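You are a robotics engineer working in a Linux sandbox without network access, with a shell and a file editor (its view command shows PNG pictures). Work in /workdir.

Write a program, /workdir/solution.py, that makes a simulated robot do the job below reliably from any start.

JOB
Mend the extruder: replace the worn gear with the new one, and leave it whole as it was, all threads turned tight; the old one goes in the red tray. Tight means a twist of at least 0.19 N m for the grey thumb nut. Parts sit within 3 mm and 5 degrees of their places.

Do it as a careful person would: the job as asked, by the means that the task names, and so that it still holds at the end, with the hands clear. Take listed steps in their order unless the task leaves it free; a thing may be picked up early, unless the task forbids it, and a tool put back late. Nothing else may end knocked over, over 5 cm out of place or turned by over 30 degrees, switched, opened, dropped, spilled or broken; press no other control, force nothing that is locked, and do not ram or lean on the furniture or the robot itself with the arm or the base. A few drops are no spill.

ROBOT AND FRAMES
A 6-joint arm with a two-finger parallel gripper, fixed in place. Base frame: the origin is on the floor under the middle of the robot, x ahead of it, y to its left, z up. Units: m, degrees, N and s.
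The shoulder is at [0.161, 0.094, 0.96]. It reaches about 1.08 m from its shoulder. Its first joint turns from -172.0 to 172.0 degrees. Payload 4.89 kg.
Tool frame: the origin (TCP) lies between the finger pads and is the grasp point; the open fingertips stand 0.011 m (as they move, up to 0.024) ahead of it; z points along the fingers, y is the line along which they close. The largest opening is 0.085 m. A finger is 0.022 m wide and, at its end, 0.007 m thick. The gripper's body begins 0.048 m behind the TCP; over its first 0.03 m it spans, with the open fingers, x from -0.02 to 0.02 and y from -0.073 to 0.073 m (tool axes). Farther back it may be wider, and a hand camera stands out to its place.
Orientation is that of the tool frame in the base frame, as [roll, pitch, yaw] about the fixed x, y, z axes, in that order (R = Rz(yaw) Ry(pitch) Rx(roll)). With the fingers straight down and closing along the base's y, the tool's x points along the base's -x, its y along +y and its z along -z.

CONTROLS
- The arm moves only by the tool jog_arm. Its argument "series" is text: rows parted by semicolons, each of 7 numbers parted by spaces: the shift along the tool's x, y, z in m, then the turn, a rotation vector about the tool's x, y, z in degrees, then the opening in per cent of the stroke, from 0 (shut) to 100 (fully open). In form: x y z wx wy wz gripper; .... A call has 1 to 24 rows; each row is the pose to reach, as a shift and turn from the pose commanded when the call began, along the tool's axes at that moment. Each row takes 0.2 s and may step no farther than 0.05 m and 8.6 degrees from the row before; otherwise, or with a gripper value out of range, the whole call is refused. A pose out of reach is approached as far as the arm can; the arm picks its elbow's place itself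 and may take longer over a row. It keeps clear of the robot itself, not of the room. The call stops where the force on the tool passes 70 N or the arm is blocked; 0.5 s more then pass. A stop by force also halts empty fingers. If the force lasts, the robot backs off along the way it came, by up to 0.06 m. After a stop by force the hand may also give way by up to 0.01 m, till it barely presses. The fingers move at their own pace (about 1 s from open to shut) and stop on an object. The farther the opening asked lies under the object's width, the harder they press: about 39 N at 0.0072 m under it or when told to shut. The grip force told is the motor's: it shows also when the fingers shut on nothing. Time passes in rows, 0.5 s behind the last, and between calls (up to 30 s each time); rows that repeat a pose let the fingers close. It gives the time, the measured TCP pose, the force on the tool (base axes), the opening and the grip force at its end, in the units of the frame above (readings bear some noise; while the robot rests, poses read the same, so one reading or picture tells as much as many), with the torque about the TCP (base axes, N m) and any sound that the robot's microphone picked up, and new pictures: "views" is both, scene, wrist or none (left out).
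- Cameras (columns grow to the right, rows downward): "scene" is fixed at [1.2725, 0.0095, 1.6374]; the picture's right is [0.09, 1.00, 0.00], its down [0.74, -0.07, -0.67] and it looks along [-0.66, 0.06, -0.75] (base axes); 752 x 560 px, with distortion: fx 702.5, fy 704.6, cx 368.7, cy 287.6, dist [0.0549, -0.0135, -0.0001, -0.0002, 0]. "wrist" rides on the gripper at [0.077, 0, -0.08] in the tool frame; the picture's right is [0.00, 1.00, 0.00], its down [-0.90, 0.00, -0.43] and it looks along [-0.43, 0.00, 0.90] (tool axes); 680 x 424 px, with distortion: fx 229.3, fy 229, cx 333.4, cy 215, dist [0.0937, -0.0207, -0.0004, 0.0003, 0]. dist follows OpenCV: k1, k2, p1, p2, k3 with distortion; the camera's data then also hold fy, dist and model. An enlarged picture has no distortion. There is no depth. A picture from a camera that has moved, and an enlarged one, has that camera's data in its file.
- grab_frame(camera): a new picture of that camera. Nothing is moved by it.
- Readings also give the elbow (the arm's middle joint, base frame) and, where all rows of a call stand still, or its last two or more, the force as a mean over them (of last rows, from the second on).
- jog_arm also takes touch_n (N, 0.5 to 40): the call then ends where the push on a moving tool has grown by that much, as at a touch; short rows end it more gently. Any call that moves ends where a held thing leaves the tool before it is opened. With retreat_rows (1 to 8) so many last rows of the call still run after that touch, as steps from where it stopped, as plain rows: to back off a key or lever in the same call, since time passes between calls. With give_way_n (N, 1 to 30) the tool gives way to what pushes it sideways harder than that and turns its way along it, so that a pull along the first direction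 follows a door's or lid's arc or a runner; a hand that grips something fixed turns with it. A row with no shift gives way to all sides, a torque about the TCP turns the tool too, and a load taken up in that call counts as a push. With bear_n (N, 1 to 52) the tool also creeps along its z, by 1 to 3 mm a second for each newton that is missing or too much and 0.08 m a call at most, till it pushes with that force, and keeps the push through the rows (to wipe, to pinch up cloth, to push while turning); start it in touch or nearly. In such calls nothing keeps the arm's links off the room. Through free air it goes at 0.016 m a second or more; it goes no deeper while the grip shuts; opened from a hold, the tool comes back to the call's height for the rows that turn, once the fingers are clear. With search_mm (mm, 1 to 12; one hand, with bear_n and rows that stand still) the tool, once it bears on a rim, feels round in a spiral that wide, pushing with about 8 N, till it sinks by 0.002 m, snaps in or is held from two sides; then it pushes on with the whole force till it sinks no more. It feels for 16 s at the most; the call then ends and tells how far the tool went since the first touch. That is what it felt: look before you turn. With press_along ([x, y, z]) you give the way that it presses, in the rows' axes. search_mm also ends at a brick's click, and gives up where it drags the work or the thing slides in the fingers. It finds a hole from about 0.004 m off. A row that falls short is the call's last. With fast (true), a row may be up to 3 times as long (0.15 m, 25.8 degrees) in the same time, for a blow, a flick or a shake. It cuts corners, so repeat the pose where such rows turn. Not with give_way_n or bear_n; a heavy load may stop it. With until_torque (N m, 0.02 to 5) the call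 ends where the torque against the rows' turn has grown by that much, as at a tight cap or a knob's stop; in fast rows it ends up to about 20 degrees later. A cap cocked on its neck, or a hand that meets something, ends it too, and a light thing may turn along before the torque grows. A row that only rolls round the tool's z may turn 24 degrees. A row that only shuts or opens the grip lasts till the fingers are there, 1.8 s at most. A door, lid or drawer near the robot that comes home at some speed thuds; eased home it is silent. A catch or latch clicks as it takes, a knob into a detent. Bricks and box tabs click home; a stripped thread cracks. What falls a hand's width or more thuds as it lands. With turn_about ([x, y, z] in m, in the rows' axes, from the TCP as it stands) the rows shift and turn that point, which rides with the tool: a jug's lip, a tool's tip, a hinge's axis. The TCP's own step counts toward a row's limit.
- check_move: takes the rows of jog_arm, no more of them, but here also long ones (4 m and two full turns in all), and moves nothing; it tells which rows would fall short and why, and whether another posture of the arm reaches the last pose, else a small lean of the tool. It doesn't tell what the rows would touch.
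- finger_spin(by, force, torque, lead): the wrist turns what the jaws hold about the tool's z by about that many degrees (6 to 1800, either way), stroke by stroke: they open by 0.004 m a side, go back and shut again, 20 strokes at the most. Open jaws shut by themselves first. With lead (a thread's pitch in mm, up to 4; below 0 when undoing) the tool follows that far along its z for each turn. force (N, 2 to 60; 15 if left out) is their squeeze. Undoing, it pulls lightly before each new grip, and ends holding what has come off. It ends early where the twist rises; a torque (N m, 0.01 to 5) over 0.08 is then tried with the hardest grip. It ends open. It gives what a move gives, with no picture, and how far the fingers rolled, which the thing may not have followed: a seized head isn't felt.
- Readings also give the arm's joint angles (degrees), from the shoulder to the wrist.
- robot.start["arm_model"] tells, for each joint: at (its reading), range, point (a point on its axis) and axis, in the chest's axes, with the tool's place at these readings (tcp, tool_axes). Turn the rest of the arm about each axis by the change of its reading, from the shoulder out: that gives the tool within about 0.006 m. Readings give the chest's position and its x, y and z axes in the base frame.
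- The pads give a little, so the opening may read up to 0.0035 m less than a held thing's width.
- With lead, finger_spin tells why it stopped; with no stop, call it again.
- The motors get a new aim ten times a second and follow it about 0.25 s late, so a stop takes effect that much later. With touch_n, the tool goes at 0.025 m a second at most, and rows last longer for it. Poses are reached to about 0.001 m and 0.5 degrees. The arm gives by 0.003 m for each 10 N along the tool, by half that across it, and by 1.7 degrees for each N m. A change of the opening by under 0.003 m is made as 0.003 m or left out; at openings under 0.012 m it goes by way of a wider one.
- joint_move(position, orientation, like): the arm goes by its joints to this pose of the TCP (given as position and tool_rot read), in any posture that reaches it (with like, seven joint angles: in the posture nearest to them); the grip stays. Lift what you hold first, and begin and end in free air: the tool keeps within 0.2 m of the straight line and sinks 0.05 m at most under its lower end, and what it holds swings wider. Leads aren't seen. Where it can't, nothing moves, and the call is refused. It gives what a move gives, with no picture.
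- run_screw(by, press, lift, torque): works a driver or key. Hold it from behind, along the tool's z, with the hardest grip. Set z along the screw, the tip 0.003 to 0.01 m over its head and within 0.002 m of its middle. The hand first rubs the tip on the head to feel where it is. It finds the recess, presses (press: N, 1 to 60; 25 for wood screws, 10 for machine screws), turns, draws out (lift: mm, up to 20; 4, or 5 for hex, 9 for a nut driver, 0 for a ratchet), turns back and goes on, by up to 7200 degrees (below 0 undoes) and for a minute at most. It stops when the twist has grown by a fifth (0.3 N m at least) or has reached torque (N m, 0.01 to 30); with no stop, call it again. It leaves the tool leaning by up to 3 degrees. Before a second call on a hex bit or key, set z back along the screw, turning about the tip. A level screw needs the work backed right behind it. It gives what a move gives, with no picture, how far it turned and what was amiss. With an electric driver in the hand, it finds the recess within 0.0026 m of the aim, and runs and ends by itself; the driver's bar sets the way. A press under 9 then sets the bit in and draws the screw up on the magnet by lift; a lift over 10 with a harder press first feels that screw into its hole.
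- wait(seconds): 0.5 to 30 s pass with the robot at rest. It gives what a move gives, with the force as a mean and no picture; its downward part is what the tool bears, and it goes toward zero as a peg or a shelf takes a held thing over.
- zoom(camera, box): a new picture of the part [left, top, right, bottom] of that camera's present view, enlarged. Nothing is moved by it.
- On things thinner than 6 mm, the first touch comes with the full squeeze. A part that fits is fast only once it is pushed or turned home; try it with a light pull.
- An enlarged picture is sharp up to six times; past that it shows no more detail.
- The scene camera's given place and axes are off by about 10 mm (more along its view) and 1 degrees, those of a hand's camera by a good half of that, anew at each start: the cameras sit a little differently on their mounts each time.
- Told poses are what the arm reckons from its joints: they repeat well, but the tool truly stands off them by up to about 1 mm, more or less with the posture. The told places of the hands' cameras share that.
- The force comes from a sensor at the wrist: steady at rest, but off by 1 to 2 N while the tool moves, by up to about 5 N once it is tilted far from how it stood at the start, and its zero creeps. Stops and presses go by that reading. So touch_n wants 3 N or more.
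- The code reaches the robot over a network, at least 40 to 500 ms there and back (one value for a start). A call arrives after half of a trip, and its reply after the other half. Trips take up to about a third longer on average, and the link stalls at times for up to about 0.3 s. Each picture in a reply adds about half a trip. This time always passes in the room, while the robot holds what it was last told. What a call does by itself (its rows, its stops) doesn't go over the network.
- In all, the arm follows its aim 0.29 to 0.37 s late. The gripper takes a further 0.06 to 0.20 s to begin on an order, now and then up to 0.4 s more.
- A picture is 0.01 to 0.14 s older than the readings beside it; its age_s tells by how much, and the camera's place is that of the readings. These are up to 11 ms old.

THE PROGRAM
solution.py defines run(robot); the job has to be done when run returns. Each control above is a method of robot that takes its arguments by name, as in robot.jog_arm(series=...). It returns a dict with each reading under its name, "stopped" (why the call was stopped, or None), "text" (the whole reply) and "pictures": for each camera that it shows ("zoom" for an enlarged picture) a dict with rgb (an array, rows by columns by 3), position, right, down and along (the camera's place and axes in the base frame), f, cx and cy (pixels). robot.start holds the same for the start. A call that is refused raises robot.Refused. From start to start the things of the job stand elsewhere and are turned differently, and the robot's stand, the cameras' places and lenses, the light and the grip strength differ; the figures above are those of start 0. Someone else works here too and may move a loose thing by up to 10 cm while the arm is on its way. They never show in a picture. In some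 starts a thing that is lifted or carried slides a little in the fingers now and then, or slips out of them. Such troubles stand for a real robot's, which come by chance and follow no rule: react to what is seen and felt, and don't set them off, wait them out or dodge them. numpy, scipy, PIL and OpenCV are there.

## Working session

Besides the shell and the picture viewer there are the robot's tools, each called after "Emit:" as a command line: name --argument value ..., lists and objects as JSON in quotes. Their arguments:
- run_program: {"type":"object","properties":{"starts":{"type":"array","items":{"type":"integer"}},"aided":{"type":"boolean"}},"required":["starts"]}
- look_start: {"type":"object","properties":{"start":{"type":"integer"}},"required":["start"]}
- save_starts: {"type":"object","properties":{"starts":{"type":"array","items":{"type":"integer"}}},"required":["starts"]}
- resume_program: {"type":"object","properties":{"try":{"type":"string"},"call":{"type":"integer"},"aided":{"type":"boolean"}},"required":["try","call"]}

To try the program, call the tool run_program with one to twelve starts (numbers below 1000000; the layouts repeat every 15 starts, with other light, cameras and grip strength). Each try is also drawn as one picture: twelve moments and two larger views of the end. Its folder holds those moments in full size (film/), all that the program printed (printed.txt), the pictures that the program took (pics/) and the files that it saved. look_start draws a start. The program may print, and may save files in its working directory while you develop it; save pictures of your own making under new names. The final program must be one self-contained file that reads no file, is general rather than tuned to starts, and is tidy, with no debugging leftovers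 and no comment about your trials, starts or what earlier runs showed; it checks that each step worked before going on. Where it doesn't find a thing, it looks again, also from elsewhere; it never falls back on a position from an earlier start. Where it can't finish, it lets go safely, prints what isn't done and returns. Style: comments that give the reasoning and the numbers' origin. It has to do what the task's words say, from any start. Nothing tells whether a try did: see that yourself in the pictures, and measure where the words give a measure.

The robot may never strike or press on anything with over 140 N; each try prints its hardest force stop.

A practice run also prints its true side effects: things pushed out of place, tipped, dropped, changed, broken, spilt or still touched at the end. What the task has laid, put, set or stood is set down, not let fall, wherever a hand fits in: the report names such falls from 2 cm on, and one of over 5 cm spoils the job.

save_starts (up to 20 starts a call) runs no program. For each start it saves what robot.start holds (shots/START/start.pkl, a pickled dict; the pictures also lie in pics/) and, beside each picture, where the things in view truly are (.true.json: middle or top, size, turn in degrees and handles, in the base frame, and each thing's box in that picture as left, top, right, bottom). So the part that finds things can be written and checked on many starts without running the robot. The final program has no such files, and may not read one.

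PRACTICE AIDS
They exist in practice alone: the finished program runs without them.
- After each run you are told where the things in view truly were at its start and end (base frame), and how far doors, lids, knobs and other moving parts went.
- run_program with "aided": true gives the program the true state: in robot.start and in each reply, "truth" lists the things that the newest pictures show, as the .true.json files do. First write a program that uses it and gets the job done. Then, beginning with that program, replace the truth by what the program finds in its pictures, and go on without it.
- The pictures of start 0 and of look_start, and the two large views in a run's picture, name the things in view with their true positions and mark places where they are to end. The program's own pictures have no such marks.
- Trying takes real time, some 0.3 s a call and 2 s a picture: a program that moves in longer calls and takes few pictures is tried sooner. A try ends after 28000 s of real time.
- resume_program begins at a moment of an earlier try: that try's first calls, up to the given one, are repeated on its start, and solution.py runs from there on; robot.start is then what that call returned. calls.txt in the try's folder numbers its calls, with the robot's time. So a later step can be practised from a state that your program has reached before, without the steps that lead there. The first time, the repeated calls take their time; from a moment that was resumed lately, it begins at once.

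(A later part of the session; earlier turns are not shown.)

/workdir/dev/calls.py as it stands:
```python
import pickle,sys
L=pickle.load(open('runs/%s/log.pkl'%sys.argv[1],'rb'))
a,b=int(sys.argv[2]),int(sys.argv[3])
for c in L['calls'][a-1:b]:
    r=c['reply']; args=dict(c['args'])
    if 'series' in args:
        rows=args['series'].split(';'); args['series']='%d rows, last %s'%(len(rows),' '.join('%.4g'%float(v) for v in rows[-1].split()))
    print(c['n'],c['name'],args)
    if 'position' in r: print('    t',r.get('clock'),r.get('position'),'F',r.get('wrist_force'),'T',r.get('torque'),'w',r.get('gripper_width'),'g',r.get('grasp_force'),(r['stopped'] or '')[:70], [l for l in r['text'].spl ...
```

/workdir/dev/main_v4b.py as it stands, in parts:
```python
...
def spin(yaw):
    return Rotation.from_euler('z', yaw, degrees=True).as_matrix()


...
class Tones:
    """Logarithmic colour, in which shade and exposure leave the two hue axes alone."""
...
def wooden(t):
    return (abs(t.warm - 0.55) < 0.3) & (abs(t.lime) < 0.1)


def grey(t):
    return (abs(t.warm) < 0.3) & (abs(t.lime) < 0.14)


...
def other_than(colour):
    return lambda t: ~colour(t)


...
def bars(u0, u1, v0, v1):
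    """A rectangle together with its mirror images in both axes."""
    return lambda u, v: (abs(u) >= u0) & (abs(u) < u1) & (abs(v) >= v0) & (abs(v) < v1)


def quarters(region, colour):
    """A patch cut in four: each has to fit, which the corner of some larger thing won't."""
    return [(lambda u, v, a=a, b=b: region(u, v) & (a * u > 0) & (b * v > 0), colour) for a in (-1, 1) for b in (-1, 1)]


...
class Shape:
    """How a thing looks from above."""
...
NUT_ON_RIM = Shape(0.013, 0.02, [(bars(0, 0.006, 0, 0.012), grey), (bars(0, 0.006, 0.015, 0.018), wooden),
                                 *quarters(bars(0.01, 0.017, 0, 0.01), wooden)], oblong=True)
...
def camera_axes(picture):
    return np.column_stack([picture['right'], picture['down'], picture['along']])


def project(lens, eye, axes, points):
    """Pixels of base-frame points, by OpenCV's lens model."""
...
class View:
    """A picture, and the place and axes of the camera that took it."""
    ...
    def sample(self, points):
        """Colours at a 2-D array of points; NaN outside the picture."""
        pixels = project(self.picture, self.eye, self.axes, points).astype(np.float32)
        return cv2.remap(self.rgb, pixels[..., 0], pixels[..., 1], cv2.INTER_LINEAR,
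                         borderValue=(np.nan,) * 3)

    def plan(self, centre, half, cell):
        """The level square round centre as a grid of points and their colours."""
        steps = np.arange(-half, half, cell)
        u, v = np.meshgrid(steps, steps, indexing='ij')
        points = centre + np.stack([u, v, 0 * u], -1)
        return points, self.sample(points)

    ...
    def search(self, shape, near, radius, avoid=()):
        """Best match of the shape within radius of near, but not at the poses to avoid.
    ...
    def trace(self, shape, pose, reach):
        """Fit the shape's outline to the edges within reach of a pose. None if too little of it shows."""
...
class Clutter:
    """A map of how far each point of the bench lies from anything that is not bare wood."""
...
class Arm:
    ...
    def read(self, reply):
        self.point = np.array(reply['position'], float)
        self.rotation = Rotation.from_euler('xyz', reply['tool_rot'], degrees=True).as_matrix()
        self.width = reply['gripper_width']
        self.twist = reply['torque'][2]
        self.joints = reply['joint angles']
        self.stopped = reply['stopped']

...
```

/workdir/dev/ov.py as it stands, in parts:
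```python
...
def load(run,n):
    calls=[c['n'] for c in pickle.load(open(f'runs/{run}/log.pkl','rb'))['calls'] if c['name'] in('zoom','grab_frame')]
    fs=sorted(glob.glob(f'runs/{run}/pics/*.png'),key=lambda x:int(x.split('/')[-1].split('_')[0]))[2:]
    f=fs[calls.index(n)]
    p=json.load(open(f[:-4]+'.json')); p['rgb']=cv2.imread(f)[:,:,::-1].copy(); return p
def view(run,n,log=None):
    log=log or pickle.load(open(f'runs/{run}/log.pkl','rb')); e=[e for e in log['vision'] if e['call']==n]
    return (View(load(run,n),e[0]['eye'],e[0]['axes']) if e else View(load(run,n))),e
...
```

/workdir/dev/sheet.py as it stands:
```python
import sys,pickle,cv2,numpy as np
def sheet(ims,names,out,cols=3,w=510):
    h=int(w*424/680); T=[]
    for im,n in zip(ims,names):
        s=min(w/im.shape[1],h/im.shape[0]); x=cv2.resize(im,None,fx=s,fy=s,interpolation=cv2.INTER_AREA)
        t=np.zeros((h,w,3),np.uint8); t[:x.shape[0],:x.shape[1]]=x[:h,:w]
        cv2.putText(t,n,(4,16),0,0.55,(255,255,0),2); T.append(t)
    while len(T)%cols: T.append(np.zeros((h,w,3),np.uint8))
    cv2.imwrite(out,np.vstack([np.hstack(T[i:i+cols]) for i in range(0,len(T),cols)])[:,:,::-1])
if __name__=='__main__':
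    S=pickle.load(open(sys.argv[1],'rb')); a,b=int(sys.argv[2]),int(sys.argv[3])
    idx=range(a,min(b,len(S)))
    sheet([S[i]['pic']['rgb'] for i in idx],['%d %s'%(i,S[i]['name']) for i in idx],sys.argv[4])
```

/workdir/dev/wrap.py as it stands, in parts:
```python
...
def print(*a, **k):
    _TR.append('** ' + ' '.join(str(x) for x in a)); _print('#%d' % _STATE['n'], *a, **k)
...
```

```bash
cd /workdir; show(){ echo "=== $1 around '$2'"; grep -v 'search\|< triang\|> triang' runs/031_start$1/trace.txt | grep -B$3 -A$4 -- "$2" | cut -c1-190; }; show 167 'not where it was' 7 28; show 169 'too early' 5 0;  show 169 '#32[89].*left\|#329' 5 3
```

```text
=== 167 around 'not where it was'
   > pick_up bridge  [#254 t=413]
    > locate bridge BRIDGE [0.6164 0.0577 0.8005 90.0058] ()  [#254 t=413]
     < trace BRIDGE [0.6142 0.0582 0.8005 -90.0000] 0.0095 -> [0.6161 0.0573 0.8005 -90.2259] q=(71, 12.0, 0.01) pic#256
    < locate  -> ([0.6161 0.0573 0.8005 89.7741],view)
    < best_grip bridge [0.6161 0.0573 0.8005 89.7741] view -> (89.7741,0)
    > close_look bridge [0.6161 0.0573 0.8005 89.7741] 0.0080  [#258 t=423]
     < trace BRIDGE [0.6161 0.0573 0.8005 89.7741] 0.0080 -> None q=(7, 0.1, 0.01) pic#259
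** bridge: it is not where it was
 > clear_hand   [#259 t=423]
 > hunt bridge  [#262 t=427]
 < hunt  -> None pose=[0.6259 -0.0137 0.8005 -90.0000] seated=False
 > fit bridge  [#266 t=436]
  > take bridge  [#266 t=436]
   > pick_up bridge  [#266 t=436]
    > locate bridge BRIDGE [0.6259 -0.0137 0.8005 -90.0000] ()  [#266 t=436]
     < trace BRIDGE [0.6264 -0.0186 0.8005 -90.0000] 0.0095 -> [0.6278 -0.0175 0.8005 -90.2011] q=(72, 12.0, 0.02) pic#268
    < locate  -> ([0.6278 -0.0175 0.8005 89.7989],view)
    < best_grip bridge [0.6278 -0.0175 0.8005 89.7989] view -> (-90.2011,0)
    > close_look bridge [0.6278 -0.0175 0.8005 89.7989] 0.0080  [#270 t=450]
     < trace BRIDGE [0.6278 -0.0175 0.8005 89.7989] 0.0080 -> [0.6281 -0.0172 0.8005 89.7343] q=(72, 12.0, -0.11) pic#271
    < close_look  -> [0.6281 -0.0172 0.8005 89.7343]
    > close_on bridge -90.2657 0.0000 0  [#271 t=450]
     < settle [0.6281 -0.0172 0.8363] -90.2657 0.0000 -> None miss=[0.2357 -0.7124 0.4682]
     < feel 0.8253 4 -> True p=[0.6280 -0.0180 0.8307] tw=0.04 w=0.0404 j6=75 stopped in row 3: the force on the tool changed by
** bridge: the fingers met something
 > clear_hand   [#277 t=456]
 > hunt bridge  [#280 t=460]
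 < hunt  -> None pose=[0.6274 -0.0170 0.8005 -90.0000] seated=False
 > fit bridge  [#284 t=466]
  > take bridge  [#284 t=466]
   > pick_up bridge  [#284 t=466]
    > locate bridge BRIDGE [0.6274 -0.0170 0.8005 -90.0000] ()  [#284 t=466]
     < trace BRIDGE [0.6279 -0.0165 0.8005 -90.0000] 0.0095 -> [0.6277 -0.0174 0.8005 -90.2061] q=(72, 12.0, 0.02) pic#286
    < locate  -> ([0.6277 -0.0174 0.8005 89.7939],view)
    < best_grip bridge [0.6277 -0.0174 0.8005 89.7939] view -> (-90.2061,0.0240)
    > way_out bridge  [#286 t=472]
=== 169 around 'too early'
     < trace BRIDGE [0.7191 0.1184 0.8015 -63.1629] 0.0040 -> [0.7191 0.1185 0.8015 -63.1368] q=(64, 12.0, -0.11) pic#178
    < close_look  -> [0.7191 0.1185 0.8015 -63.1368]
  > set_down [0.7165 -0.0650 0.8015 89.8955]  [#179 t=332]
   < feel 0.8343 3 -> False p=[0.7170 -0.0408 0.8342] tw=0.00 w=0.0279 j6=-105 
   < feel 0.8013 3 -> True p=[0.7169 -0.0408 0.8334] tw=-0.03 w=0.0279 j6=-105 stopped in row 3: the force on the tool changed by
** bridge: it met something too early
--
  < free_spot  -> [0.7225 0.1330 0.8015 89.8955]
  > take bridge  [#187 t=347]
  > set_down [0.7225 0.1330 0.8015 89.8955]  [#187 t=347]
   < feel 0.8414 3 -> False p=[0.7221 0.1568 0.8415] tw=0.00 w=0.0279 j6=-88 
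   < feel 0.8084 3 -> True p=[0.7222 0.1568 0.8394] tw=-0.01 w=0.0279 j6=-88 stopped in row 4: the force on the tool changed by
** bridge: it met something too early
=== 169 around '#32[89].*left\|#329'
     < settle [0.7782 0.1166 0.8373] 84.3572 0.0000 -> None miss=[-0.3121 0.0077 0.0670]
     < feel 0.8263 4 -> False p=[0.7779 0.1168 0.8263] tw=-0.01 w=0.0401 j6=-86 
    > close_look bridge [0.7759 0.0927 0.8015 84.3572] 0.0040  [#327 t=562]
     < trace BRIDGE [0.7759 0.0927 0.8015 84.3572] 0.0040 -> [0.7754 0.0924 0.8015 84.3941] q=(61, 11.0, -0.04) pic#328
    < close_look  -> [0.7754 0.0924 0.8015 84.3941]
   !! #329 stopped in row 4: the held thing left the tool; the commanded pose is now the measured one
** bridge: it slipped out of the fingers
 > clear_hand   [#329 t=563]
 > hunt bridge  [#331 t=566]
 < hunt  -> None pose=[0.7690 0.1223 0.8015 65.0000] seated=False
 > fit bridge  [#335 t=574]
```

```bash
cd /workdir; show(){ echo "=== $1 around '$2'"; grep -v 'search\|< triang\|> triang' runs/031_start$1/trace.txt | grep -B$3 -A$4 -- "$2" | cut -c1-190; }; show 160 'did not catch' 22 32 | grep -v 'close_look\|has_slid'; show 166 '> fit ball bearing' 0 26 | head -30
```

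```text
=== 160 around 'did not catch'
     < feel 0.8260 4 -> False p=[0.7193 -0.0065 0.8260] tw=0.01 w=0.0388 j6=-11 
     < trace NUT [0.7189 -0.0063 0.8000 0.0000] 0.0023 -> [0.7188 -0.0062 0.8000 -0.0000] q=(48, 24.0, 0.03) pic#410
    < trace NUT [0.8211 0.1041 0.9342 0.0000] 0.0023 -> [0.8211 0.1041 0.9342 -0.0000] q=(48, 24.0, 0.01) pic#413
  > sight_extruder   [#413 t=707]
   < trace DECK [0.8200 0.0498 0.8000 -89.9796] 0.0040 -> [0.8205 0.0501 0.8000 -89.8844] q=(44, 11.4, 0.24) pic#414
  > thread_on second thumb nut [0.8207 0.1039 0.9211] 0.0204  [#414 t=707]
   < settle [0.8207 0.1039 0.9331] 0.0204 0.0000 -> None miss=[0.6139 -0.2646 -0.1998]
   < feel 0.9171 5 -> True p=[0.8211 0.1035 0.9281] tw=0.00 w=0.0256 j6=-2 stopped in row 6: the force on the tool changed by
  < thread_on  -> True
  > screw_on second thumb nut  [#421 t=715]
   < roll -166.9000 -> -166.9000 p=[0.8206 0.1039 0.9221] tw=0.00 w=0.0256 j6=165 
   > on_thread   [#422 t=717]
    > binds 0.0070  [#422 t=717]
     < feel 0.9291 3 0.0010 -> False p=[0.8207 0.1039 0.9278] tw=-0.01 w=0.0256 j6=165 
    < binds  -> False
   < on_thread  -> False
** second thumb nut: the thread did not catch
 > clear_hand   [#423 t=720]
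 > fit second thumb nut  [#425 t=722]
  > take second thumb nut  [#425 t=722]
    < trace NUT [0.8215 0.1042 0.9338 0.0000] 0.0023 -> [0.8213 0.1042 0.9338 -0.0000] q=(48, 24.0, 0.01) pic#427
  > sight_extruder   [#427 t=727]
   < trace DECK [0.8205 0.0501 0.8000 -89.8844] 0.0040 -> [0.8204 0.0499 0.8000 -89.8561] q=(44, 11.4, 0.16) pic#428
  > thread_on second thumb nut [0.8207 0.1036 0.9211] 0.1156  [#428 t=727]
   < settle [0.8207 0.1036 0.9331] 0.1156 0.0000 -> None miss=[1.1310 0.1941 0.2000]
   < feel 0.9171 5 -> True p=[0.8214 0.1039 0.9282] tw=0.00 w=0.0256 j6=-2 stopped in row 6: the force on the tool changed by
  < thread_on  -> True
  > screw_on second thumb nut  [#435 t=736]
   < roll -167.0000 -> -167.0000 p=[0.8206 0.1038 0.9215] tw=0.01 w=0.0256 j6=165 
   > on_thread   [#436 t=738]
    > binds 0.0070  [#436 t=738]
     < feel 0.9285 3 0.0010 -> True p=[0.8205 0.1038 0.9217] tw=0.00 w=0.0256 j6=165 stopped in row 4: the force on the tool changed by
     < feel 0.9285 3 0.0010 -> True p=[0.8205 0.1038 0.9217] tw=0.00 w=0.0256 j6=165 stopped in row 2: the force on the tool changed by
    < binds  -> True
   < on_thread  -> True
   < roll 329.9000 -> 329.9000 p=[0.8219 0.1039 0.9218] tw=0.00 w=0.0384 j6=-165 
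   < roll -330.1000 0.0010 -> -330.1000 p=[0.8221 0.1037 0.9219] tw=0.02 w=0.0256 j6=165 
   < roll 329.9000 -> 329.9000 p=[0.8217 0.1034 0.9209] tw=-0.01 w=0.0384 j6=-165 
   < roll -330.1000 0.0010 -> -330.1000 p=[0.8220 0.1036 0.9211] tw=0.01 w=0.0256 j6=165 
   < roll 330.0000 -> 330.0000 p=[0.8220 0.1035 0.9202] tw=0.00 w=0.0384 j6=-165 
   < roll -329.8000 0.0010 -> -329.8000 p=[0.8219 0.1035 0.9204] tw=0.01 w=0.0252 j6=165 
   < roll 330.0000 -> 330.0000 p=[0.8219 0.1035 0.9189] tw=0.01 w=0.0384 j6=-165 
   < roll -330.1000 0.0010 -> -330.1000 p=[0.8215 0.1036 0.9194] tw=0.01 w=0.0252 j6=165 
   < roll 330.2000 -> 330.2000 p=[0.8218 0.1035 0.9185] tw=0.00 w=0.0384 j6=-165 
   < roll -330.2000 0.0010 -> -330.2000 p=[0.8219 0.1038 0.9191] tw=0.07 w=0.0252 j6=165 
=== 166 around '> fit ball bearing'
 > fit ball bearing  [#256 t=454]
  > take ball bearing  [#256 t=454]
   > pick_up ball bearing  [#256 t=454]
    > locate ball bearing BEARING [0.8208 -0.2336 0.8003 -92.0456] ()  [#256 t=454]
     < trace BEARING [0.8203 -0.2333 0.8003 0.0000] 0.0022 -> [0.8204 -0.2334 0.8003 -0.0000] q=(48, 24.0, 0.03) pic#258
    < locate  -> ([0.8204 -0.2334 0.8003 -0.0000],view)
    < best_grip ball bearing [0.8204 -0.2334 0.8003 -0.0000] view -> (-17.0661,0)
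    > close_look ball bearing [0.8204 -0.2334 0.8003 -0.0000] 0.0080  [#260 t=463]
     < trace BEARING [0.8203 -0.2336 0.8003 0.0000] 0.0022 -> [0.8202 -0.2334 0.8003 0.0000] q=(48, 24.0, 0.06) pic#261
    < close_look  -> [0.8202 -0.2334 0.8003 0.0000]
    > close_on ball bearing -17.0661 0.0000 0  [#261 t=463]
     < settle [0.8202 -0.2334 0.8355] -17.0661 0.0000 -> None miss=[-0.1644 0.4008 -0.5986]
     < feel 0.8255 4 -> False p=[0.8202 -0.2331 0.8252] tw=-0.02 w=0.0336 j6=-10 
    > close_look ball bearing [0.8202 -0.2334 0.8003 0.0000] 0.0040  [#264 t=467]
     < trace BEARING [0.8203 -0.2333 0.8003 0.0000] 0.0022 -> [0.8203 -0.2331 0.8003 0.0000] q=(48, 24.0, 0.04) pic#265
    < close_look  -> [0.8203 -0.2331 0.8003 0.0000]
  > has_slid   [#267 t=471]
   > close_look ball bearing [0.9209 -0.0570 0.9357 17.0000] 0.0040  [#267 t=471]
    < trace BEARING [0.9210 -0.0569 0.9357 0.0000] 0.0022 -> [0.9209 -0.0571 0.9357 0.0000] q=(48, 24.0, 0.05) pic#268
   < close_look  -> [0.9209 -0.0571 0.9357 0.0000]
  < has_slid  -> False
  > sight_extruder   [#268 t=471]
   < trace DECK [0.9209 -0.0492 0.8003 -90.0847] 0.0040 -> [0.9213 -0.0498 0.8003 -90.0248] q=(74, 24.7, 0.31) pic#269
  > thread_on ball bearing [0.9212 -0.0577 0.9053] -0.0847  [#269 t=471]
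   < settle [0.9212 -0.0577 0.9223] -0.0847 0.0000 -> None miss=[-0.4420 -0.2712 0.3001]
   < feel 0.9013 5 -> True p=[0.9198 -0.0577 0.9179] tw=-0.01 w=0.0212 j6=-13 stopped in row 6: the force on the tool changed by
   > binds 0.0044  [#272 t=475]
--
 > fit ball bearing  [#331 t=540]
```

```bash
cd /workdir; grep -n '!!\|\*\*\|> set_down\|> drag\|carry_out\|< hunt' runs/031_start164/trace.txt | cut -c1-170 | sed -n 8,60p;  echo; grep -n '> drag\|< feel\|\*\*\|< locate' runs/031_start168/trace.txt | awk -F: '$1>230' | cut -c1-170 | head -30; echo;  grep -n '> drag\|< locate' runs/031_start161/trace.txt | tail -18| cut -c1-170 | head -8
```

```text
178: < hunt  -> None pose=[0.7160 0.0591 0.8006 0.0000] seated=False
201:  > set_down [0.7203 -0.0057 0.8006 14.4925]  [#128 t=235]
205:> carry_out park second thumb nut  [#134 t=245]
257:  > set_down [0.7203 0.0543 0.8006 4.6886]  [#180 t=348]
261:> carry_out park bridge  [#186 t=362]
280:   !! #202 heard: thud
281:** DROP park bridge f=0.77 [0.73  0.148]
282:**   fell bridge wrist [([0.726, 0.148, 0.804], 0, -91.0)]
283:** bridge: it slipped out of the fingers
308: < hunt  -> None pose=[0.7237 0.1481 0.8006 -90.0000] seated=False
322:    > drag bridge range(0, 360, 30)  [#214 t=404]
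326:** bridge: it lay where the fingers do not fit
351: < hunt  -> None pose=[0.6930 0.1284 0.8006 -90.0000] seated=False
372:  > set_down [0.6487 0.2703 0.8006 90.0011]  [#244 t=457]
376:   !! #249 heard: thud, thud
377:> carry_out park ball bearing  [#250 t=467]
392:  > set_down [0.7207 0.1143 0.8006 9.8068]  [#264 t=486]
396:> carry_out discard worn gear  [#270 t=495]
412:   !! #286 heard: thud
413:** DROP discard worn gear f=0.69 [ 0.803 -0.11 ]
414:**   fell worn gear wrist [([0.802, -0.108, 0.811], 0, -91.0)]
415:** worn gear: it slipped out of the fingers
440: < hunt  -> None pose=[0.8017 -0.1078 0.8006 0.0000] seated=False
463:  > set_down [0.7893 -0.1950 0.8046 -74.9796]  [#311 t=557]
472:> carry_out fit new gear  [#319 t=570]
504:> carry_out fit ball bearing  [#346 t=606]
538:> carry_out fit bridge  [#369 t=636]
573:** Stopped: the bridge is nowhere to be seen.
576:** Not done: fit the bridge, fit the second thumb nut, fit the first thumb nut.
577:** END t=735 calls=423

289:    < locate  -> ([1.0987 -0.1094 0.8003 -10.0000],view)
290:    > drag second thumb nut (-10.0000,170.0000)  [#214 t=402]
294:** second thumb nut: the place is out of reach
361:    < locate  -> ([1.0950 -0.1088 0.8003 30.0000],view)
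362:    > drag second thumb nut (30.0000,210.0000)  [#256 t=460]
363:     < feel 0.8278 4 -> False p=[1.0974 -0.1092 0.8276] tw=-0.07 w=0.0000 j6=-7 
364:** second thumb nut: it stood on its rim
431:    < locate  -> ([1.0950 -0.1076 0.8003 35.0000],view)
432:    > drag second thumb nut (35.0000,215.0000)  [#299 t=525]
433:     < feel 0.8278 4 -> False p=[1.0968 -0.1084 0.8271] tw=-0.04 w=0.0000 j6=-7 
434:** second thumb nut: it stood on its rim
501:    < locate  -> ([1.0950 -0.1082 0.8003 30.0000],view)
502:    > drag second thumb nut (30.0000,210.0000)  [#342 t=588]
503:     < feel 0.8278 4 -> False p=[1.0975 -0.1091 0.8275] tw=-0.01 w=0.0000 j6=-7 
504:** second thumb nut: it stood on its rim
571:    < locate  -> ([1.0962 -0.1076 0.8003 40.0000],view)
572:    > drag second thumb nut (40.0000,220.0000)  [#386 t=654]
574:** second thumb nut: the place is out of reach
642:    < locate  -> ([1.1000 -0.1138 0.8003 -10.0000],view)
643:    > drag second thumb nut (-10.0000,170.0000)  [#431 t=716]
647:** second thumb nut: the place is out of reach
714:    < locate  -> ([1.0943 -0.1076 0.8003 40.0000],view)
715:    > drag second thumb nut (40.0000,220.0000)  [#473 t=773]
716:     < feel 0.8278 4 -> False p=[1.0954 -0.1079 0.8269] tw=0.01 w=0.0000 j6=-7 
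717:** second thumb nut: it stood on its rim
784:    < locate  -> ([1.0943 -0.1088 0.8003 30.0000],view)
785:    > drag second thumb nut (30.0000,210.0000)  [#516 t=835]
786:     < feel 0.8278 4 -> False p=[1.0956 -0.1091 0.8272] tw=0.01 w=0.0000 j6=-7 
787:** second thumb nut: it stood on its rim
854:    < locate  -> ([1.0956 -0.1082 0.8003 35.0000],view)

635:    < locate  -> ([1.0471 -0.0281 0.8001 -5.0000],view)
636:    > drag second thumb nut (-5.0000,175.0000)  [#473 t=999]
709:    < locate  -> ([1.0679 0.3548 0.8001 55.0000],view)
710:    > drag second thumb nut (55.0000,235.0000)  [#527 t=1106]
803:    < locate  -> ([1.0604 0.3560 0.8001 -65.0000],view)
804:    > drag second thumb nut (-65.0000,115.0000)  [#577 t=1180]
916:    < locate  -> ([1.2304 0.3260 0.8001 -70.0000],view)
917:    > drag second thumb nut (-70.0000,110.0000)  [#654 t=1356]
```

```bash
cd /workdir; sed -n 351,377p runs/031_start164/trace.txt | cut -c1-170; python3 dev/calls.py 031_start164 245 250 | cut -c1-200; cat > dev/clut.py <<'EOF'
import sys,pickle
sys.path.insert(0,'dev')
from ov import *
def clut(run,n,centre):
    log=pickle.load(open(f'runs/{run}/log.pkl','rb'))
    v=View(load(run,n)); c=Clutter(v,np.array(centre),0.4)
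    pts,rgb=v.plan(np.array(centre),0.4,0.002); im=np.nan_to_num(rgb).astype(np.uint8)
    o=im.copy(); o[c.gaps>0]=(o[c.gaps>0]*0.6+np.array([0,100,0])).astype(np.uint8); o[c.gaps>0.03]=(o[c.gaps>0.03]*0.6+np.array([0,0,100])).astype(np.uint8)
    return v.picture['rgb'],im[::-1,::-1],o[::-1,::-1]
if __name__=='__main__':
    a=clut(sys.argv[1],int(sys.argv[2]),[float(x) for x in sys.argv[3:6]])
    sheet([np.ascontiguousarray(x) for x in a],['pic','plan','bare'],'pics/a.png',cols=3,w=510)
EOF
python3 - <<'EOF'
import pickle
L=pickle.load(open('/workdir/runs/031_start164/log.pkl','rb'))
print([(c['n'],c['name']) for c in L['calls'][222:236]])
EOF
```

```text
 < hunt  -> None pose=[0.6930 0.1284 0.8006 -90.0000] seated=False
 > park bridge  [#228 t=430]
  > free_spot bridge  [#228 t=430]
   < best_grip bridge [0.6487 0.2703 0.8006 -89.9989] view -> (90.0011,0)
  < free_spot  -> [0.6487 0.2703 0.8006 90.0011]
  > take bridge  [#230 t=436]
   > pick_up bridge  [#230 t=436]
    > locate bridge BRIDGE [0.6930 0.1284 0.8006 -90.0000] ()  [#230 t=436]
     < search BRIDGE [0.6930 0.1284 0.8006 -90.0000] 0.0500 () -> ([0.6935 0.1288 0.8006 -90.0000],1.0000) pic#232
     < trace BRIDGE [0.6935 0.1288 0.8006 -90.0000] 0.0095 -> [0.6935 0.1286 0.8006 -91.6817] q=(72, 12.0, 0.02) pic#232
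    < locate  -> ([0.6935 0.1286 0.8006 -91.6817],view)
    < best_grip bridge [0.6935 0.1286 0.8006 -91.6817] view -> (88.3183,0.0240)
    > close_look bridge [0.6935 0.1286 0.8006 -91.6817] 0.0080  [#234 t=446]
     < trace BRIDGE [0.6935 0.1286 0.8006 -91.6817] 0.0080 -> [0.6938 0.1289 0.8006 -91.8081] q=(72, 12.0, -0.07) pic#235
    < close_look  -> [0.6938 0.1289 0.8006 -91.8081]
    > close_on bridge 88.1919 0.0000 0.0240  [#235 t=446]
     < settle [0.6931 0.1049 0.8364] 88.1919 0.0000 -> None miss=[0.9074 -0.2654 0.2688]
     < feel 0.8254 4 -> False p=[0.6937 0.1048 0.8252] tw=0.01 w=0.0400 j6=-91 
    > close_look bridge [0.6938 0.1289 0.8006 -91.8081] 0.0040  [#242 t=455]
     < trace BRIDGE [0.6938 0.1289 0.8006 -91.8081] 0.0040 -> [0.6942 0.1288 0.8006 -91.5216] q=(64, 12.0, -0.07) pic#243
    < close_look  -> [0.6942 0.1288 0.8006 -91.5216]
  > set_down [0.6487 0.2703 0.8006 90.0011]  [#244 t=457]
   < feel 0.8336 3 -> False p=[0.6493 0.2463 0.8342] tw=0.02 w=0.0281 j6=-80 
   < feel 0.8006 3 -> True p=[0.6496 0.2463 0.8256] tw=0.03 w=0.0281 j6=-80 stopped in row 6: the force on the tool changed by
   > let_go   [#248 t=464]
   !! #249 heard: thud, thud
> carry_out park ball bearing  [#250 t=467]
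245 jog_arm {'series': '4 rows, last -0.14 0.04849 0 -0 0 -1.809 0'}
    t 458.8 [0.6494, 0.2465, 0.9612] F [0.5, -0.3, 1.2] T [0.04, 0.05, 0.02] w 0.0281 g 46.5  []
246 jog_arm {'series': '3 rows, last 0 0 0.105 0 0 0 0'}
    t 460.2 [0.6494, 0.2465, 0.8555] F [0.3, 0.0, 0.1] T [-0.01, 0.05, 0.02] w 0.0281 g 46.7  []
247 jog_arm {'series': '5 rows, last 0 0 0.022 0 0 0 0', 'touch_n': 3}
    t 462.1 [0.6493, 0.2463, 0.8342] F [0.7, 0.2, 1.1] T [-0.05, 0.12, 0.02] w 0.0281 g 46.5  []
248 jog_arm {'series': '17 rows, last 0 0 0.033 0 0 0 0', 'touch_n': 3}
    t 464.0 [0.6496, 0.2463, 0.8256] F [0.6, 0.4, 1.4] T [-0.07, 0.07, 0.03] w 0.0281 g 46.6 stopped in row 6: the force on the tool changed by as much as was aske []
249 jog_arm {'series': '2 rows, last 0 0 0 0 0 0 47.06'}
    t 465.6 [0.6496, 0.2463, 0.8256] F [0.4, 0.3, 1.4] T [-0.04, 0.09, 0.01] w 0.0396 g 0.0  ['heard: thud, thud']
250 jog_arm {'series': '4 rows, last -0 0 -0.135 0 0 0 47.06'}
    t 467.3 [0.6495, 0.2463, 0.9615] F [0.5, -0.5, -0.7] T [0.06, 0.08, 0.0] w 0.0396 g 0.0  []
[(223, 'jog_arm'), (224, 'jog_arm'), (225, 'jog_arm'), (226, 'zoom'), (227, 'jog_arm'), (228, 'zoom'), (229, 'jog_arm'), (230, 'grab_frame'), (231, 'jog_arm'), (232, 'zoom'), (233, 'jog_arm'), (234, 'jog_arm'), (235, 'zoom'), (236, 'jog_arm')]
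```

```bash
cd /workdir; python3 dev/clut.py 031_start164 230 0.82 0.1 0.8
```

```text
(no output)
```

View /workdir/pics/a.png

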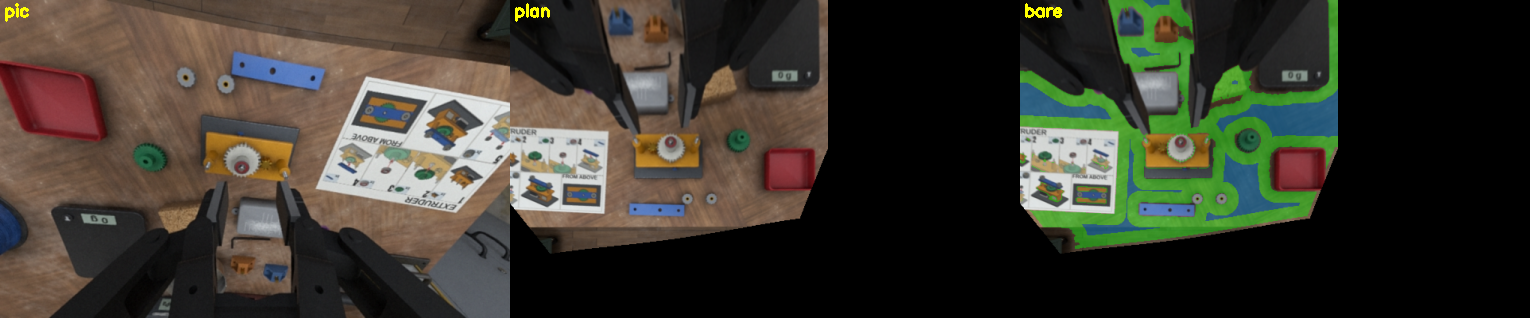

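```bash
cd /workdir; cat > dev/t_edge.py <<'EOF'
import sys,pickle,re,glob,time
sys.path.insert(0,'dev')
from ov import *
def items():
    for d in sorted(glob.glob('runs/01[3457]_*')+glob.glob('runs/031_*')+glob.glob('runs/03[2-9]_*')):
        run=d[5:]; T=open(d+'/trace.txt').read()
        m=re.findall(r'ext=\[(.*?)\]',T)
        if not m: continue
        ext=np.array([float(x) for x in m[-1].split()]); err=np.array([float(x) for x in re.findall(r'err=\[(.*?)\]',T)[-1].split()])/[1e3,1e3,1e3,57.3,57.3,57.3]
        L=pickle.load(open(d+'/log.pkl','rb'))
        for m in list(re.finditer(r'> free_spot (.*?)  \[#(\d+)',T))[:3:2]:
            n=next(c['n'] for c in L['calls'] if c['n']>int(m.group(2)) and c['name']=='grab_frame')
            try: p=load(run,n)
            except Exception as e: continue
            ax=camera_axes(p); yield run,n,ext,View(p,np.array(p['position'])+ax@err[:3],ax@Rotation.from_rotvec(err[3:]).as_matrix())
if __name__=='__main__':
  for run,n,ext,v in items():
    pts,rgb=v.plan(ext[:3],0.4,0.002); t=Tones(cv2.GaussianBlur(rgb,(0,0),0.7))
    wood=cv2.erode(wooden(t).astype(np.uint8),np.ones((5,5)))>0
    g=np.stack(np.gradient(t.light),-1)[wood]; off=(pts-ext[:3])[wood][:,:2]
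    best=[]
    for a in np.arange(120,241,1.0):
        nn=spin(a)[:2,0]; idx=((off@nn+0.6)/0.002).astype(int)
        s=np.convolve(np.bincount(idx,-(g@nn),600),np.ones(4),'same')*0.002
        best.append((s.max(),a,s.argmax()*0.002-0.6,s))
    b=max(best,key=lambda x:x[0]); sec=max(x[3][:int((b[2]+0.6-0.05)/0.002)].max() for x in best if abs(x[1]-b[1])<3)
    nn=spin(b[1])[:2,0]; dd=(pts-ext[:3])[...,:2]@nn-b[2]
    ins=t.light[(dd>-0.03)&(dd<-0.01)&wooden(t)]; out=t.light[(dd>0.008)&(dd<0.03)&np.isfinite(t.light)]
    med=np.median(t.light[wooden(t)&(np.linalg.norm(pts-ext[:3],axis=-1)<0.2)])
    print(run,n,'ext %.2f'%ext[0],'line %.3f a=%.0f d=%.3f second %.3f'%(b[0],b[1],b[2],sec),'step %.2f'%(np.median(ins)-np.median(out) if len(out) else np.nan),'floor95 %.2f'%(med-np.percentile(out,95) if len(out) else np.nan))
EOF
python3 dev/t_edge.py 2>&1 | awk 'NR%2==1' | cut -c1-110
```

```text
013_start100 39 ext 0.82 line 0.255 a=180 d=0.170 second 0.014 step 0.35 floor95 0.14
013_start101 39 ext 0.77 line 0.260 a=180 d=0.168 second 0.012 step 0.38 floor95 0.11
013_start102 39 ext 0.82 line 0.243 a=180 d=0.170 second 0.014 step 0.34 floor95 0.16
013_start103 39 ext 0.92 line 0.253 a=180 d=0.170 second 0.014 step 0.39 floor95 0.12
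013_start104 39 ext 0.82 line 0.247 a=180 d=0.168 second 0.019 step 0.35 floor95 0.20
013_start105 39 ext 0.82 line 0.253 a=180 d=0.170 second 0.013 step 0.32 floor95 0.08
013_start106 39 ext 0.92 line 0.264 a=180 d=0.170 second 0.012 step 0.34 floor95 0.13
013_start107 40 ext 0.77 line 0.275 a=180 d=0.170 second 0.013 step 0.37 floor95 0.12
013_start108 39 ext 0.82 line 0.251 a=180 d=0.170 second 0.016 step 0.34 floor95 0.16
013_start109 39 ext 0.87 line 0.264 a=180 d=0.170 second 0.010 step 0.36 floor95 0.15
013_start110 39 ext 0.82 line 0.242 a=180 d=0.170 second 0.011 step 0.33 floor95 0.11
013_start111 39 ext 0.82 line 0.239 a=180 d=0.170 second 0.015 step 0.34 floor95 0.12
014_start120 39 ext 0.82 line 0.227 a=180 d=0.170 second 0.014 step 0.36 floor95 0.14
014_start121 39 ext 0.92 line 0.246 a=180 d=0.168 second 0.013 step 0.35 floor95 0.21
014_start122 39 ext 0.77 line 0.218 a=180 d=0.170 second 0.011 step 0.37 floor95 0.17
014_start123 40 ext 0.82 line 0.151 a=180 d=0.170 second 0.030 step 0.30 floor95 0.14
014_start124 39 ext 0.87 line 0.254 a=180 d=0.170 second 0.010 step 0.37 floor95 0.14
014_start125 39 ext 0.82 line 0.184 a=180 d=0.168 second 0.011 step 0.35 floor95 0.19
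014_start126 39 ext 0.82 line 0.243 a=180 d=0.168 second 0.012 step 0.33 floor95 0.12
014_start127 39 ext 0.87 line 0.224 a=180 d=0.170 second 0.015 step 0.33 floor95 0.12
014_start128 39 ext 0.82 line 0.184 a=180 d=0.170 second 0.009 step 0.35 floor95 0.16
014_start129 39 ext 0.92 line 0.276 a=180 d=0.170 second 0.016 step 0.35 floor95 0.16
014_start130 39 ext 0.82 line 0.224 a=180 d=0.170 second 0.020 step 0.36 floor95 0.14
014_start133 39 ext 0.92 line 0.241 a=180 d=0.170 second 0.015 step 0.35 floor95 0.16
015_start140 39 ext 0.82 line 0.188 a=180 d=0.170 second 0.013 step 0.37 floor95 0.17
015_start141 39 ext 0.82 line 0.248 a=180 d=0.170 second 0.012 step 0.35 floor95 0.15
015_start142 39 ext 0.87 line 0.233 a=180 d=0.170 second 0.011 step 0.36 floor95 0.19
015_start143 39 ext 0.82 line 0.197 a=180 d=0.170 second 0.013 step 0.35 floor95 0.21
015_start144 39 ext 0.92 line 0.251 a=180 d=0.170 second 0.015 step 0.36 floor95 0.15
015_start145 39 ext 0.82 line 0.295 a=180 d=0.170 second 0.011 step 0.37 floor95 0.15
015_start146 39 ext 0.77 line 0.218 a=180 d=0.170 second 0.011 step 0.33 floor95 0.11
015_start147 39 ext 0.82 line 0.219 a=180 d=0.170 second 0.132 step 0.30 floor95 0.13
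017_start150 39 ext 0.82 line 0.270 a=180 d=0.168 second 0.013 step 0.37 floor95 0.16
017_start151 148 ext 0.92 line 0.190 a=180 d=0.168 second 0.035 step 0.31 floor95 0.17
017_start152 147 ext 0.77 line 0.273 a=180 d=0.168 second 0.062 step 0.36 floor95 0.11
017_start153 143 ext 0.82 line 0.143 a=180 d=0.172 second 0.030 step 0.26 floor95 0.08
017_start155 39 ext 0.82 line 0.227 a=180 d=0.170 second 0.011 step 0.31 floor95 0.16
017_start157 39 ext 0.87 line 0.275 a=180 d=0.170 second 0.013 step 0.35 floor95 0.15
017_start159 39 ext 0.92 line 0.198 a=180 d=0.170 second 0.012 step 0.34 floor95 0.17
031_start160 118 ext 0.82 line 0.196 a=180 d=0.170 second 0.045 step 0.33 floor95 0.11
031_start161 150 ext 0.77 line 0.230 a=180 d=0.168 second 0.052 step 0.34 floor95 0.12
031_start162 114 ext 0.82 line 0.238 a=180 d=0.170 second 0.060 step 0.32 floor95 0.10
031_start163 114 ext 0.92 line 0.255 a=180 d=0.170 second 0.032 step 0.35 floor95 0.13
031_start164 114 ext 0.82 line 0.221 a=180 d=0.170 second 0.047 step 0.34 floor95 0.12
031_start165 149 ext 0.82 line 0.277 a=180 d=0.170 second 0.030 step 0.36 floor95 0.15
031_start166 141 ext 0.92 line 0.234 a=180 d=0.168 second 0.049 step 0.37 floor95 0.18
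031_start167 147 ext 0.77 line 0.232 a=180 d=0.168 second 0.048 step 0.33 floor95 0.08
031_start168 118 ext 0.82 line 0.149 a=180 d=0.170 second 0.024 step 0.26 floor95 0.07
031_start169 147 ext 0.87 line 0.230 a=180 d=0.168 second 0.040 step 0.34 floor95 0.11
```

```bash
cd /workdir; cat > dev/t_rim.py <<'EOF'
import sys,pickle,glob
sys.path.insert(0,'dev')
from ov import *
from multiprocessing import Pool
def lightgrey(th): return lambda t: grey(t)&(t.light>th)
def mk(th):
    c=lightgrey(th)
    return Shape(0.013,0.02,[(bars(0,0.006,0,0.012),c),*quarters(bars(0,0.006,0.0155,0.019),other_than(c))[:0],(bars(0,0.006,0.0155,0.019),other_than(c)),*quarters(bars(0.011,0.018,0,0.01),other_than(c))],oblong=True)
SH={'wood':NUT_ON_RIM,'4.4':mk(4.4),'4.55':mk(4.55),'4.7':mk(4.7)}
cases=(('017_start150',87,999,(0.687,-0.029),(0.82,0.05)),('017_start154',87,999,(0.804,-0.046),(0.87,0)),('031_start168',167,215,(0.764,-0.081),(0.82,-0.1)),('031_start161',344,440,(0.629,0.358),(0.77,0.05)))
def one(a):
    run,n,tr,ext=a
    v,es=view(run,n); c=es[0]['args'][0].copy(); c[2]=0.8
    px=project(v.picture,v.eye,v.axes,np.r_[tr,0.813]); h,w=v.picture['rgb'].shape[:2]
    inview=20<px[0]<w-20 and 20<px[1]<h-20
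    o='%s %3d f=%4d'%(run,n,v.picture['f'])
    l=Tones(v.sample(np.array([[np.r_[tr,0.815]+[dx,dy,0] for dx in(-.003,0,.003) for dy in(-.003,0,.003)]]))).light.mean() if inview else np.nan
    o+=' L=%.2f'%l
    for k,s in SH.items():
        t=v.search(s,np.r_[tr,0.8,0],0.008)[1] if inview else np.nan
        p,f=v.search(s,np.r_[ext[0]-0.06,ext[1],0.8,0],0.2,[np.r_[tr,0.8,0]])
        o+=' | %s %.2f / %.2f (%.2f %.2f)'%(k,t,f,p[0]-ext[0],p[1]-ext[1])
    return o
if __name__=='__main__':
    jobs=[]
    for run,a,b,tr,ext in cases:
        log=pickle.load(open(f'runs/{run}/log.pkl','rb'))
        jobs+=[(run,n,tr,ext) for n in sorted({e['call'] for e in log['vision'] if a<e['call']<b})[:12]]
    for o in Pool(4).map(one,jobs): print(o)
EOF
python3 dev/t_rim.py 2>&1 | cut -c1-200
```

```text
017_start150  92 f= 438 L=4.71 | wood 1.00 / 0.49 (-0.08 -0.18) | 4.4 1.00 / 0.67 (0.06 0.07) | 4.55 0.89 / 0.48 (0.07 0.07) | 4.7 0.55 / 0.45 (0.02 -0.03)
017_start150  94 f= 436 L=4.75 | wood 1.00 / 0.49 (-0.07 0.05) | 4.4 1.00 / 0.60 (-0.11 0.14) | 4.55 0.91 / 0.60 (-0.11 0.14) | 4.7 0.57 / 0.71 (0.02 0.02)
017_start150  96 f= 440 L=4.61 | wood 0.53 / 0.50 (0.02 -0.17) | 4.4 0.97 / 0.76 (-0.04 0.06) | 4.55 0.87 / 0.62 (0.05 0.14) | 4.7 0.58 / 0.66 (0.02 0.07)
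017_start150  98 f= 436 L=4.70 | wood 1.00 / 0.30 (0.11 -0.02) | 4.4 0.94 / 0.71 (-0.12 0.14) | 4.55 0.82 / 0.71 (-0.12 0.14) | 4.7 0.55 / 0.71 (-0.12 0.14)
017_start150 100 f= 436 L=4.59 | wood 0.15 / 0.46 (0.10 -0.04) | 4.4 0.99 / 0.84 (-0.04 -0.07) | 4.55 0.93 / 0.46 (-0.01 -0.04) | 4.7 0.73 / 0.49 (-0.01 -0.01)
017_start150 102 f= 440 L=nan | wood nan / 0.23 (-0.05 -0.08) | 4.4 nan / 0.65 (0.04 0.11) | 4.55 nan / 0.58 (0.04 0.11) | 4.7 nan / 0.61 (-0.01 -0.00)
017_start150 106 f= 763 L=nan | wood nan / 0.22 (-0.05 -0.08) | 4.4 nan / 0.54 (-0.05 0.04) | 4.55 nan / 0.45 (0.00 0.02) | 4.7 nan / 0.42 (0.00 -0.01)
017_start150 108 f= 554 L=4.73 | wood 1.00 / 0.28 (-0.15 -0.07) | 4.4 0.98 / 0.69 (-0.04 -0.07) | 4.55 0.86 / 0.48 (-0.01 0.04) | 4.7 0.64 / 0.47 (-0.01 0.03)
017_start150 110 f= 543 L=nan | wood nan / 0.23 (0.06 0.14) | 4.4 nan / 0.72 (0.04 0.14) | 4.55 nan / 0.74 (0.04 0.14) | 4.7 nan / 0.75 (0.04 0.14)
017_start150 111 f= 561 L=4.78 | wood 0.46 / 0.74 (-0.12 -0.09) | 4.4 0.55 / 0.87 (-0.12 -0.09) | 4.55 0.57 / 0.89 (-0.12 -0.09) | 4.7 0.52 / 0.89 (-0.12 -0.09)
017_start150 113 f= 751 L=nan | wood nan / 0.19 (0.05 -0.08) | 4.4 nan / 0.49 (-0.01 0.01) | 4.55 nan / 0.49 (-0.01 0.01) | 4.7 nan / 0.54 (-0.01 -0.01)
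017_start150 115 f= 554 L=nan | wood nan / 0.22 (0.11 -0.00) | 4.4 nan / 0.91 (0.13 0.02) | 4.55 nan / 0.97 (-0.04 -0.07) | 4.7 nan / 0.90 (0.13 0.02)
017_start154  92 f= 408 L=4.80 | wood 0.95 / 0.24 (0.11 0.00) | 4.4 1.00 / 0.54 (0.06 0.09) | 4.55 0.88 / 0.70 (0.06 0.09) | 4.7 0.60 / 0.73 (0.06 0.08)
017_start154  94 f= 404 L=4.93 | wood 0.79 / 0.22 (-0.11 0.15) | 4.4 0.97 / 0.67 (0.07 -0.01) | 4.55 0.97 / 0.52 (-0.10 0.16) | 4.7 0.82 / 0.54 (-0.10 0.16)
017_start154  96 f= 407 L=4.85 | wood 1.00 / 0.49 (0.01 -0.17) | 4.4 0.95 / 0.69 (-0.04 -0.07) | 4.55 0.90 / 0.65 (-0.04 0.06) | 4.7 0.80 / 0.48 (0.04 0.10)
017_start154  98 f= 402 L=4.85 | wood 1.00 / 0.32 (0.10 -0.02) | 4.4 0.90 / 0.66 (0.02 0.08) | 4.55 0.86 / 0.68 (-0.04 -0.07) | 4.7 0.73 / 0.53 (-0.07 0.16)
017_start154 100 f= 405 L=4.61 | wood 0.75 / 0.26 (0.11 -0.03) | 4.4 0.93 / 0.67 (0.03 -0.13) | 4.55 0.84 / 0.57 (0.00 0.16) | 4.7 0.62 / 0.54 (0.00 0.16)
017_start154 102 f= 405 L=4.75 | wood 1.00 / 0.31 (0.10 0.04) | 4.4 0.88 / 0.81 (0.04 0.11) | 4.55 0.81 / 0.78 (0.03 0.11) | 4.7 0.64 / 0.78 (0.04 0.11)
017_start154 106 f= 669 L=4.97 | wood 0.82 / 0.23 (-0.05 -0.08) | 4.4 0.95 / 0.50 (-0.04 0.05) | 4.55 0.93 / 0.61 (-0.04 0.05) | 4.7 0.89 / 0.45 (0.00 0.02)
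017_start154 108 f= 507 L=4.78 | wood 0.99 / 0.26 (0.10 -0.01) | 4.4 0.86 / 0.67 (-0.04 0.07) | 4.55 0.81 / 0.67 (-0.04 -0.07) | 4.7 0.65 / 0.49 (-0.01 0.03)
017_start154 110 f= 480 L=4.84 | wood 1.00 / 0.22 (-0.08 -0.05) | 4.4 0.93 / 0.61 (0.13 0.03) | 4.55 0.91 / 0.67 (-0.04 0.05) | 4.7 0.77 / 0.63 (0.13 0.04)
017_start154 111 f= 688 L=4.33 | wood 0.09 / 0.63 (0.03 -0.06) | 4.4 0.33 / 0.89 (0.01 0.03) | 4.55 0.39 / 0.81 (-0.08 -0.04) | 4.7 0.40 / 0.76 (-0.04 0.03)
017_start154 113 f= 415 L=4.73 | wood 0.30 / 0.22 (0.04 -0.09) | 4.4 0.89 / 0.59 (-0.04 -0.01) | 4.55 0.87 / 0.78 (-0.04 -0.07) | 4.7 0.72 / 0.37 (-0.07 -0.03)
017_start154 115 f= 457 L=4.61 | wood 0.52 / 0.22 (0.04 0.08) | 4.4 0.95 / 0.56 (-0.07 0.17) | 4.55 0.85 / 0.56 (-0.07 0.17) | 4.7 0.59 / 0.57 (-0.07 0.17)
031_start168 171 f= 438 L=4.63 | wood 0.06 / 0.27 (0.09 0.01) | 4.4 0.94 / 0.69 (0.13 -0.01) | 4.55 0.76 / 0.72 (-0.04 -0.07) | 4.7 0.46 / 0.67 (-0.08 0.14)
031_start168 173 f= 431 L=4.70 | wood 0.08 / 0.27 (0.09 0.08) | 4.4 0.94 / 0.65 (0.11 0.09) | 4.55 0.73 / 0.55 (-0.09 0.13) | 4.7 0.37 / 0.60 (-0.08 0.13)
031_start168 175 f= 442 L=4.57 | wood 0.07 / 0.32 (0.10 -0.05) | 4.4 0.91 / 0.90 (-0.04 -0.07) | 4.55 0.68 / 0.52 (-0.10 -0.06) | 4.7 0.31 / 0.59 (-0.10 -0.06)
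031_start168 177 f= 431 L=4.77 | wood 0.07 / 0.24 (0.10 0.03) | 4.4 0.66 / 0.84 (0.12 0.07) | 4.55 0.93 / 0.69 (0.05 0.14) | 4.7 0.66 / 0.56 (0.14 0.01)
031_start168 181 f= 715 L=4.67 | wood 0.10 / 0.21 (-0.05 0.08) | 4.4 0.95 / 0.45 (0.00 -0.04) | 4.55 0.78 / 0.45 (0.00 -0.04) | 4.7 0.44 / 0.42 (-0.07 0.13)
031_start168 183 f= 543 L=4.69 | wood 0.09 / 0.25 (0.09 0.10) | 4.4 0.96 / 0.78 (0.06 0.13) | 4.55 0.81 / 0.79 (0.06 0.13) | 4.7 0.43 / 0.81 (0.06 0.13)
031_start168 185 f= 511 L=4.69 | wood 0.09 / 0.22 (-0.05 -0.08) | 4.4 0.96 / 0.68 (-0.12 0.14) | 4.55 0.83 / 0.68 (-0.12 0.14) | 4.7 0.50 / 0.69 (-0.11 0.14)
031_start168 186 f= 756 L=4.77 | wood 0.00 / 0.37 (0.05 -0.04) | 4.4 0.21 / 0.81 (-0.01 -0.02) | 4.55 0.21 / 1.00 (-0.03 -0.09) | 4.7 0.13 / 0.57 (-0.10 -0.07)
031_start168 188 f= 437 L=4.74 | wood 0.05 / 0.23 (0.11 -0.00) | 4.4 0.99 / 0.45 (-0.00 0.03) | 4.55 0.90 / 0.47 (-0.10 -0.06) | 4.7 0.58 / 0.55 (-0.10 -0.06)
031_start168 190 f= 476 L=nan | wood nan / 0.22 (0.04 0.08) | 4.4 nan / 0.55 (-0.10 0.14) | 4.55 nan / 0.56 (-0.08 0.14) | 4.7 nan / 0.59 (-0.08 0.14)
031_start168 192 f= 501 L=4.67 | wood 0.03 / 0.23 (-0.12 -0.05) | 4.4 0.95 / 0.56 (-0.10 0.14) | 4.55 0.72 / 0.56 (-0.10 0.14) | 4.7 0.32 / 0.58 (-0.10 -0.06)
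031_start168 194 f= 676 L=4.76 | wood 0.07 / 0.22 (-0.05 -0.08) | 4.4 0.96 / 0.61 (-0.12 0.13) | 4.55 0.74 / 0.62 (-0.10 0.13) | 4.7 0.38 / 0.62 (-0.12 0.13)
031_start161 347 f= 416 L=nan | wood nan / 0.23 (-0.10 -0.04) | 4.4 nan / 0.83 (-0.04 -0.07) | 4.55 nan / 0.75 (0.11 -0.04) | 4.7 nan / 0.53 (-0.10 -0.06)
031_start161 349 f= 421 L=nan | wood nan / 0.29 (-0.03 0.11) | 4.4 nan / 0.70 (0.10 0.06) | 4.55 nan / 0.48 (-0.10 0.16) | 4.7 nan / 0.54 (-0.10 -0.06)
031_start161 351 f= 426 L=nan | wood nan / 0.40 (-0.02 -0.17) | 4.4 nan / 0.65 (-0.01 -0.17) | 4.55 nan / 0.46 (-0.10 -0.06) | 4.7 nan / 0.55 (-0.10 -0.06)
031_start161 353 f= 416 L=nan | wood nan / 0.49 (-0.09 -0.01) | 4.4 nan / 0.68 (-0.07 0.03) | 4.55 nan / 0.43 (-0.10 -0.06) | 4.7 nan / 0.55 (-0.10 -0.06)
031_start161 355 f= 418 L=nan | wood nan / 0.34 (0.10 -0.03) | 4.4 nan / 0.67 (0.04 -0.15) | 4.55 nan / 0.83 (-0.04 0.07) | 4.7 nan / 0.51 (-0.10 -0.06)
031_start161 357 f= 421 L=nan | wood nan / 0.29 (0.09 0.04) | 4.4 nan / 0.68 (0.12 0.05) | 4.55 nan / 0.59 (-0.04 0.03) | 4.7 nan / 0.53 (-0.10 -0.06)
031_start161 359 f= 655 L=nan | wood nan / 0.22 (-0.05 -0.08) | 4.4 nan / 0.40 (-0.10 -0.06) | 4.55 nan / 0.51 (-0.10 -0.06) | 4.7 nan / 0.57 (-0.10 -0.06)
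031_start161 361 f= 516 L=nan | wood nan / 0.35 (-0.11 -0.01) | 4.4 nan / 0.88 (-0.11 -0.00) | 4.55 nan / 0.47 (-0.10 -0.06) | 4.7 nan / 0.55 (-0.10 -0.06)
031_start161 363 f= 471 L=nan | wood nan / 0.22 (-0.11 -0.07) | 4.4 nan / 0.69 (0.02 -0.06) | 4.55 nan / 0.64 (0.02 -0.06) | 4.7 nan / 0.56 (-0.10 -0.06)
031_start161 364 f= 566 L=4.71 | wood 0.00 / 0.42 (0.04 -0.04) | 4.4 0.15 / 0.87 (0.04 0.07) | 4.55 0.22 / 0.54 (-0.04 -0.07) | 4.7 0.17 / 0.49 (-0.10 -0.05)
031_start161 366 f= 403 L=nan | wood nan / 0.26 (-0.11 -0.08) | 4.4 nan / 0.44 (-0.10 -0.06) | 4.55 nan / 0.52 (-0.10 -0.06) | 4.7 nan / 0.59 (-0.10 -0.06)
031_start161 368 f= 462 L=nan | wood nan / 0.35 (-0.01 0.13) | 4.4 nan / 0.87 (-0.00 0.14) | 4.55 nan / 0.53 (-0.10 -0.06) | 4.7 nan / 0.60 (-0.10 -0.06)
```

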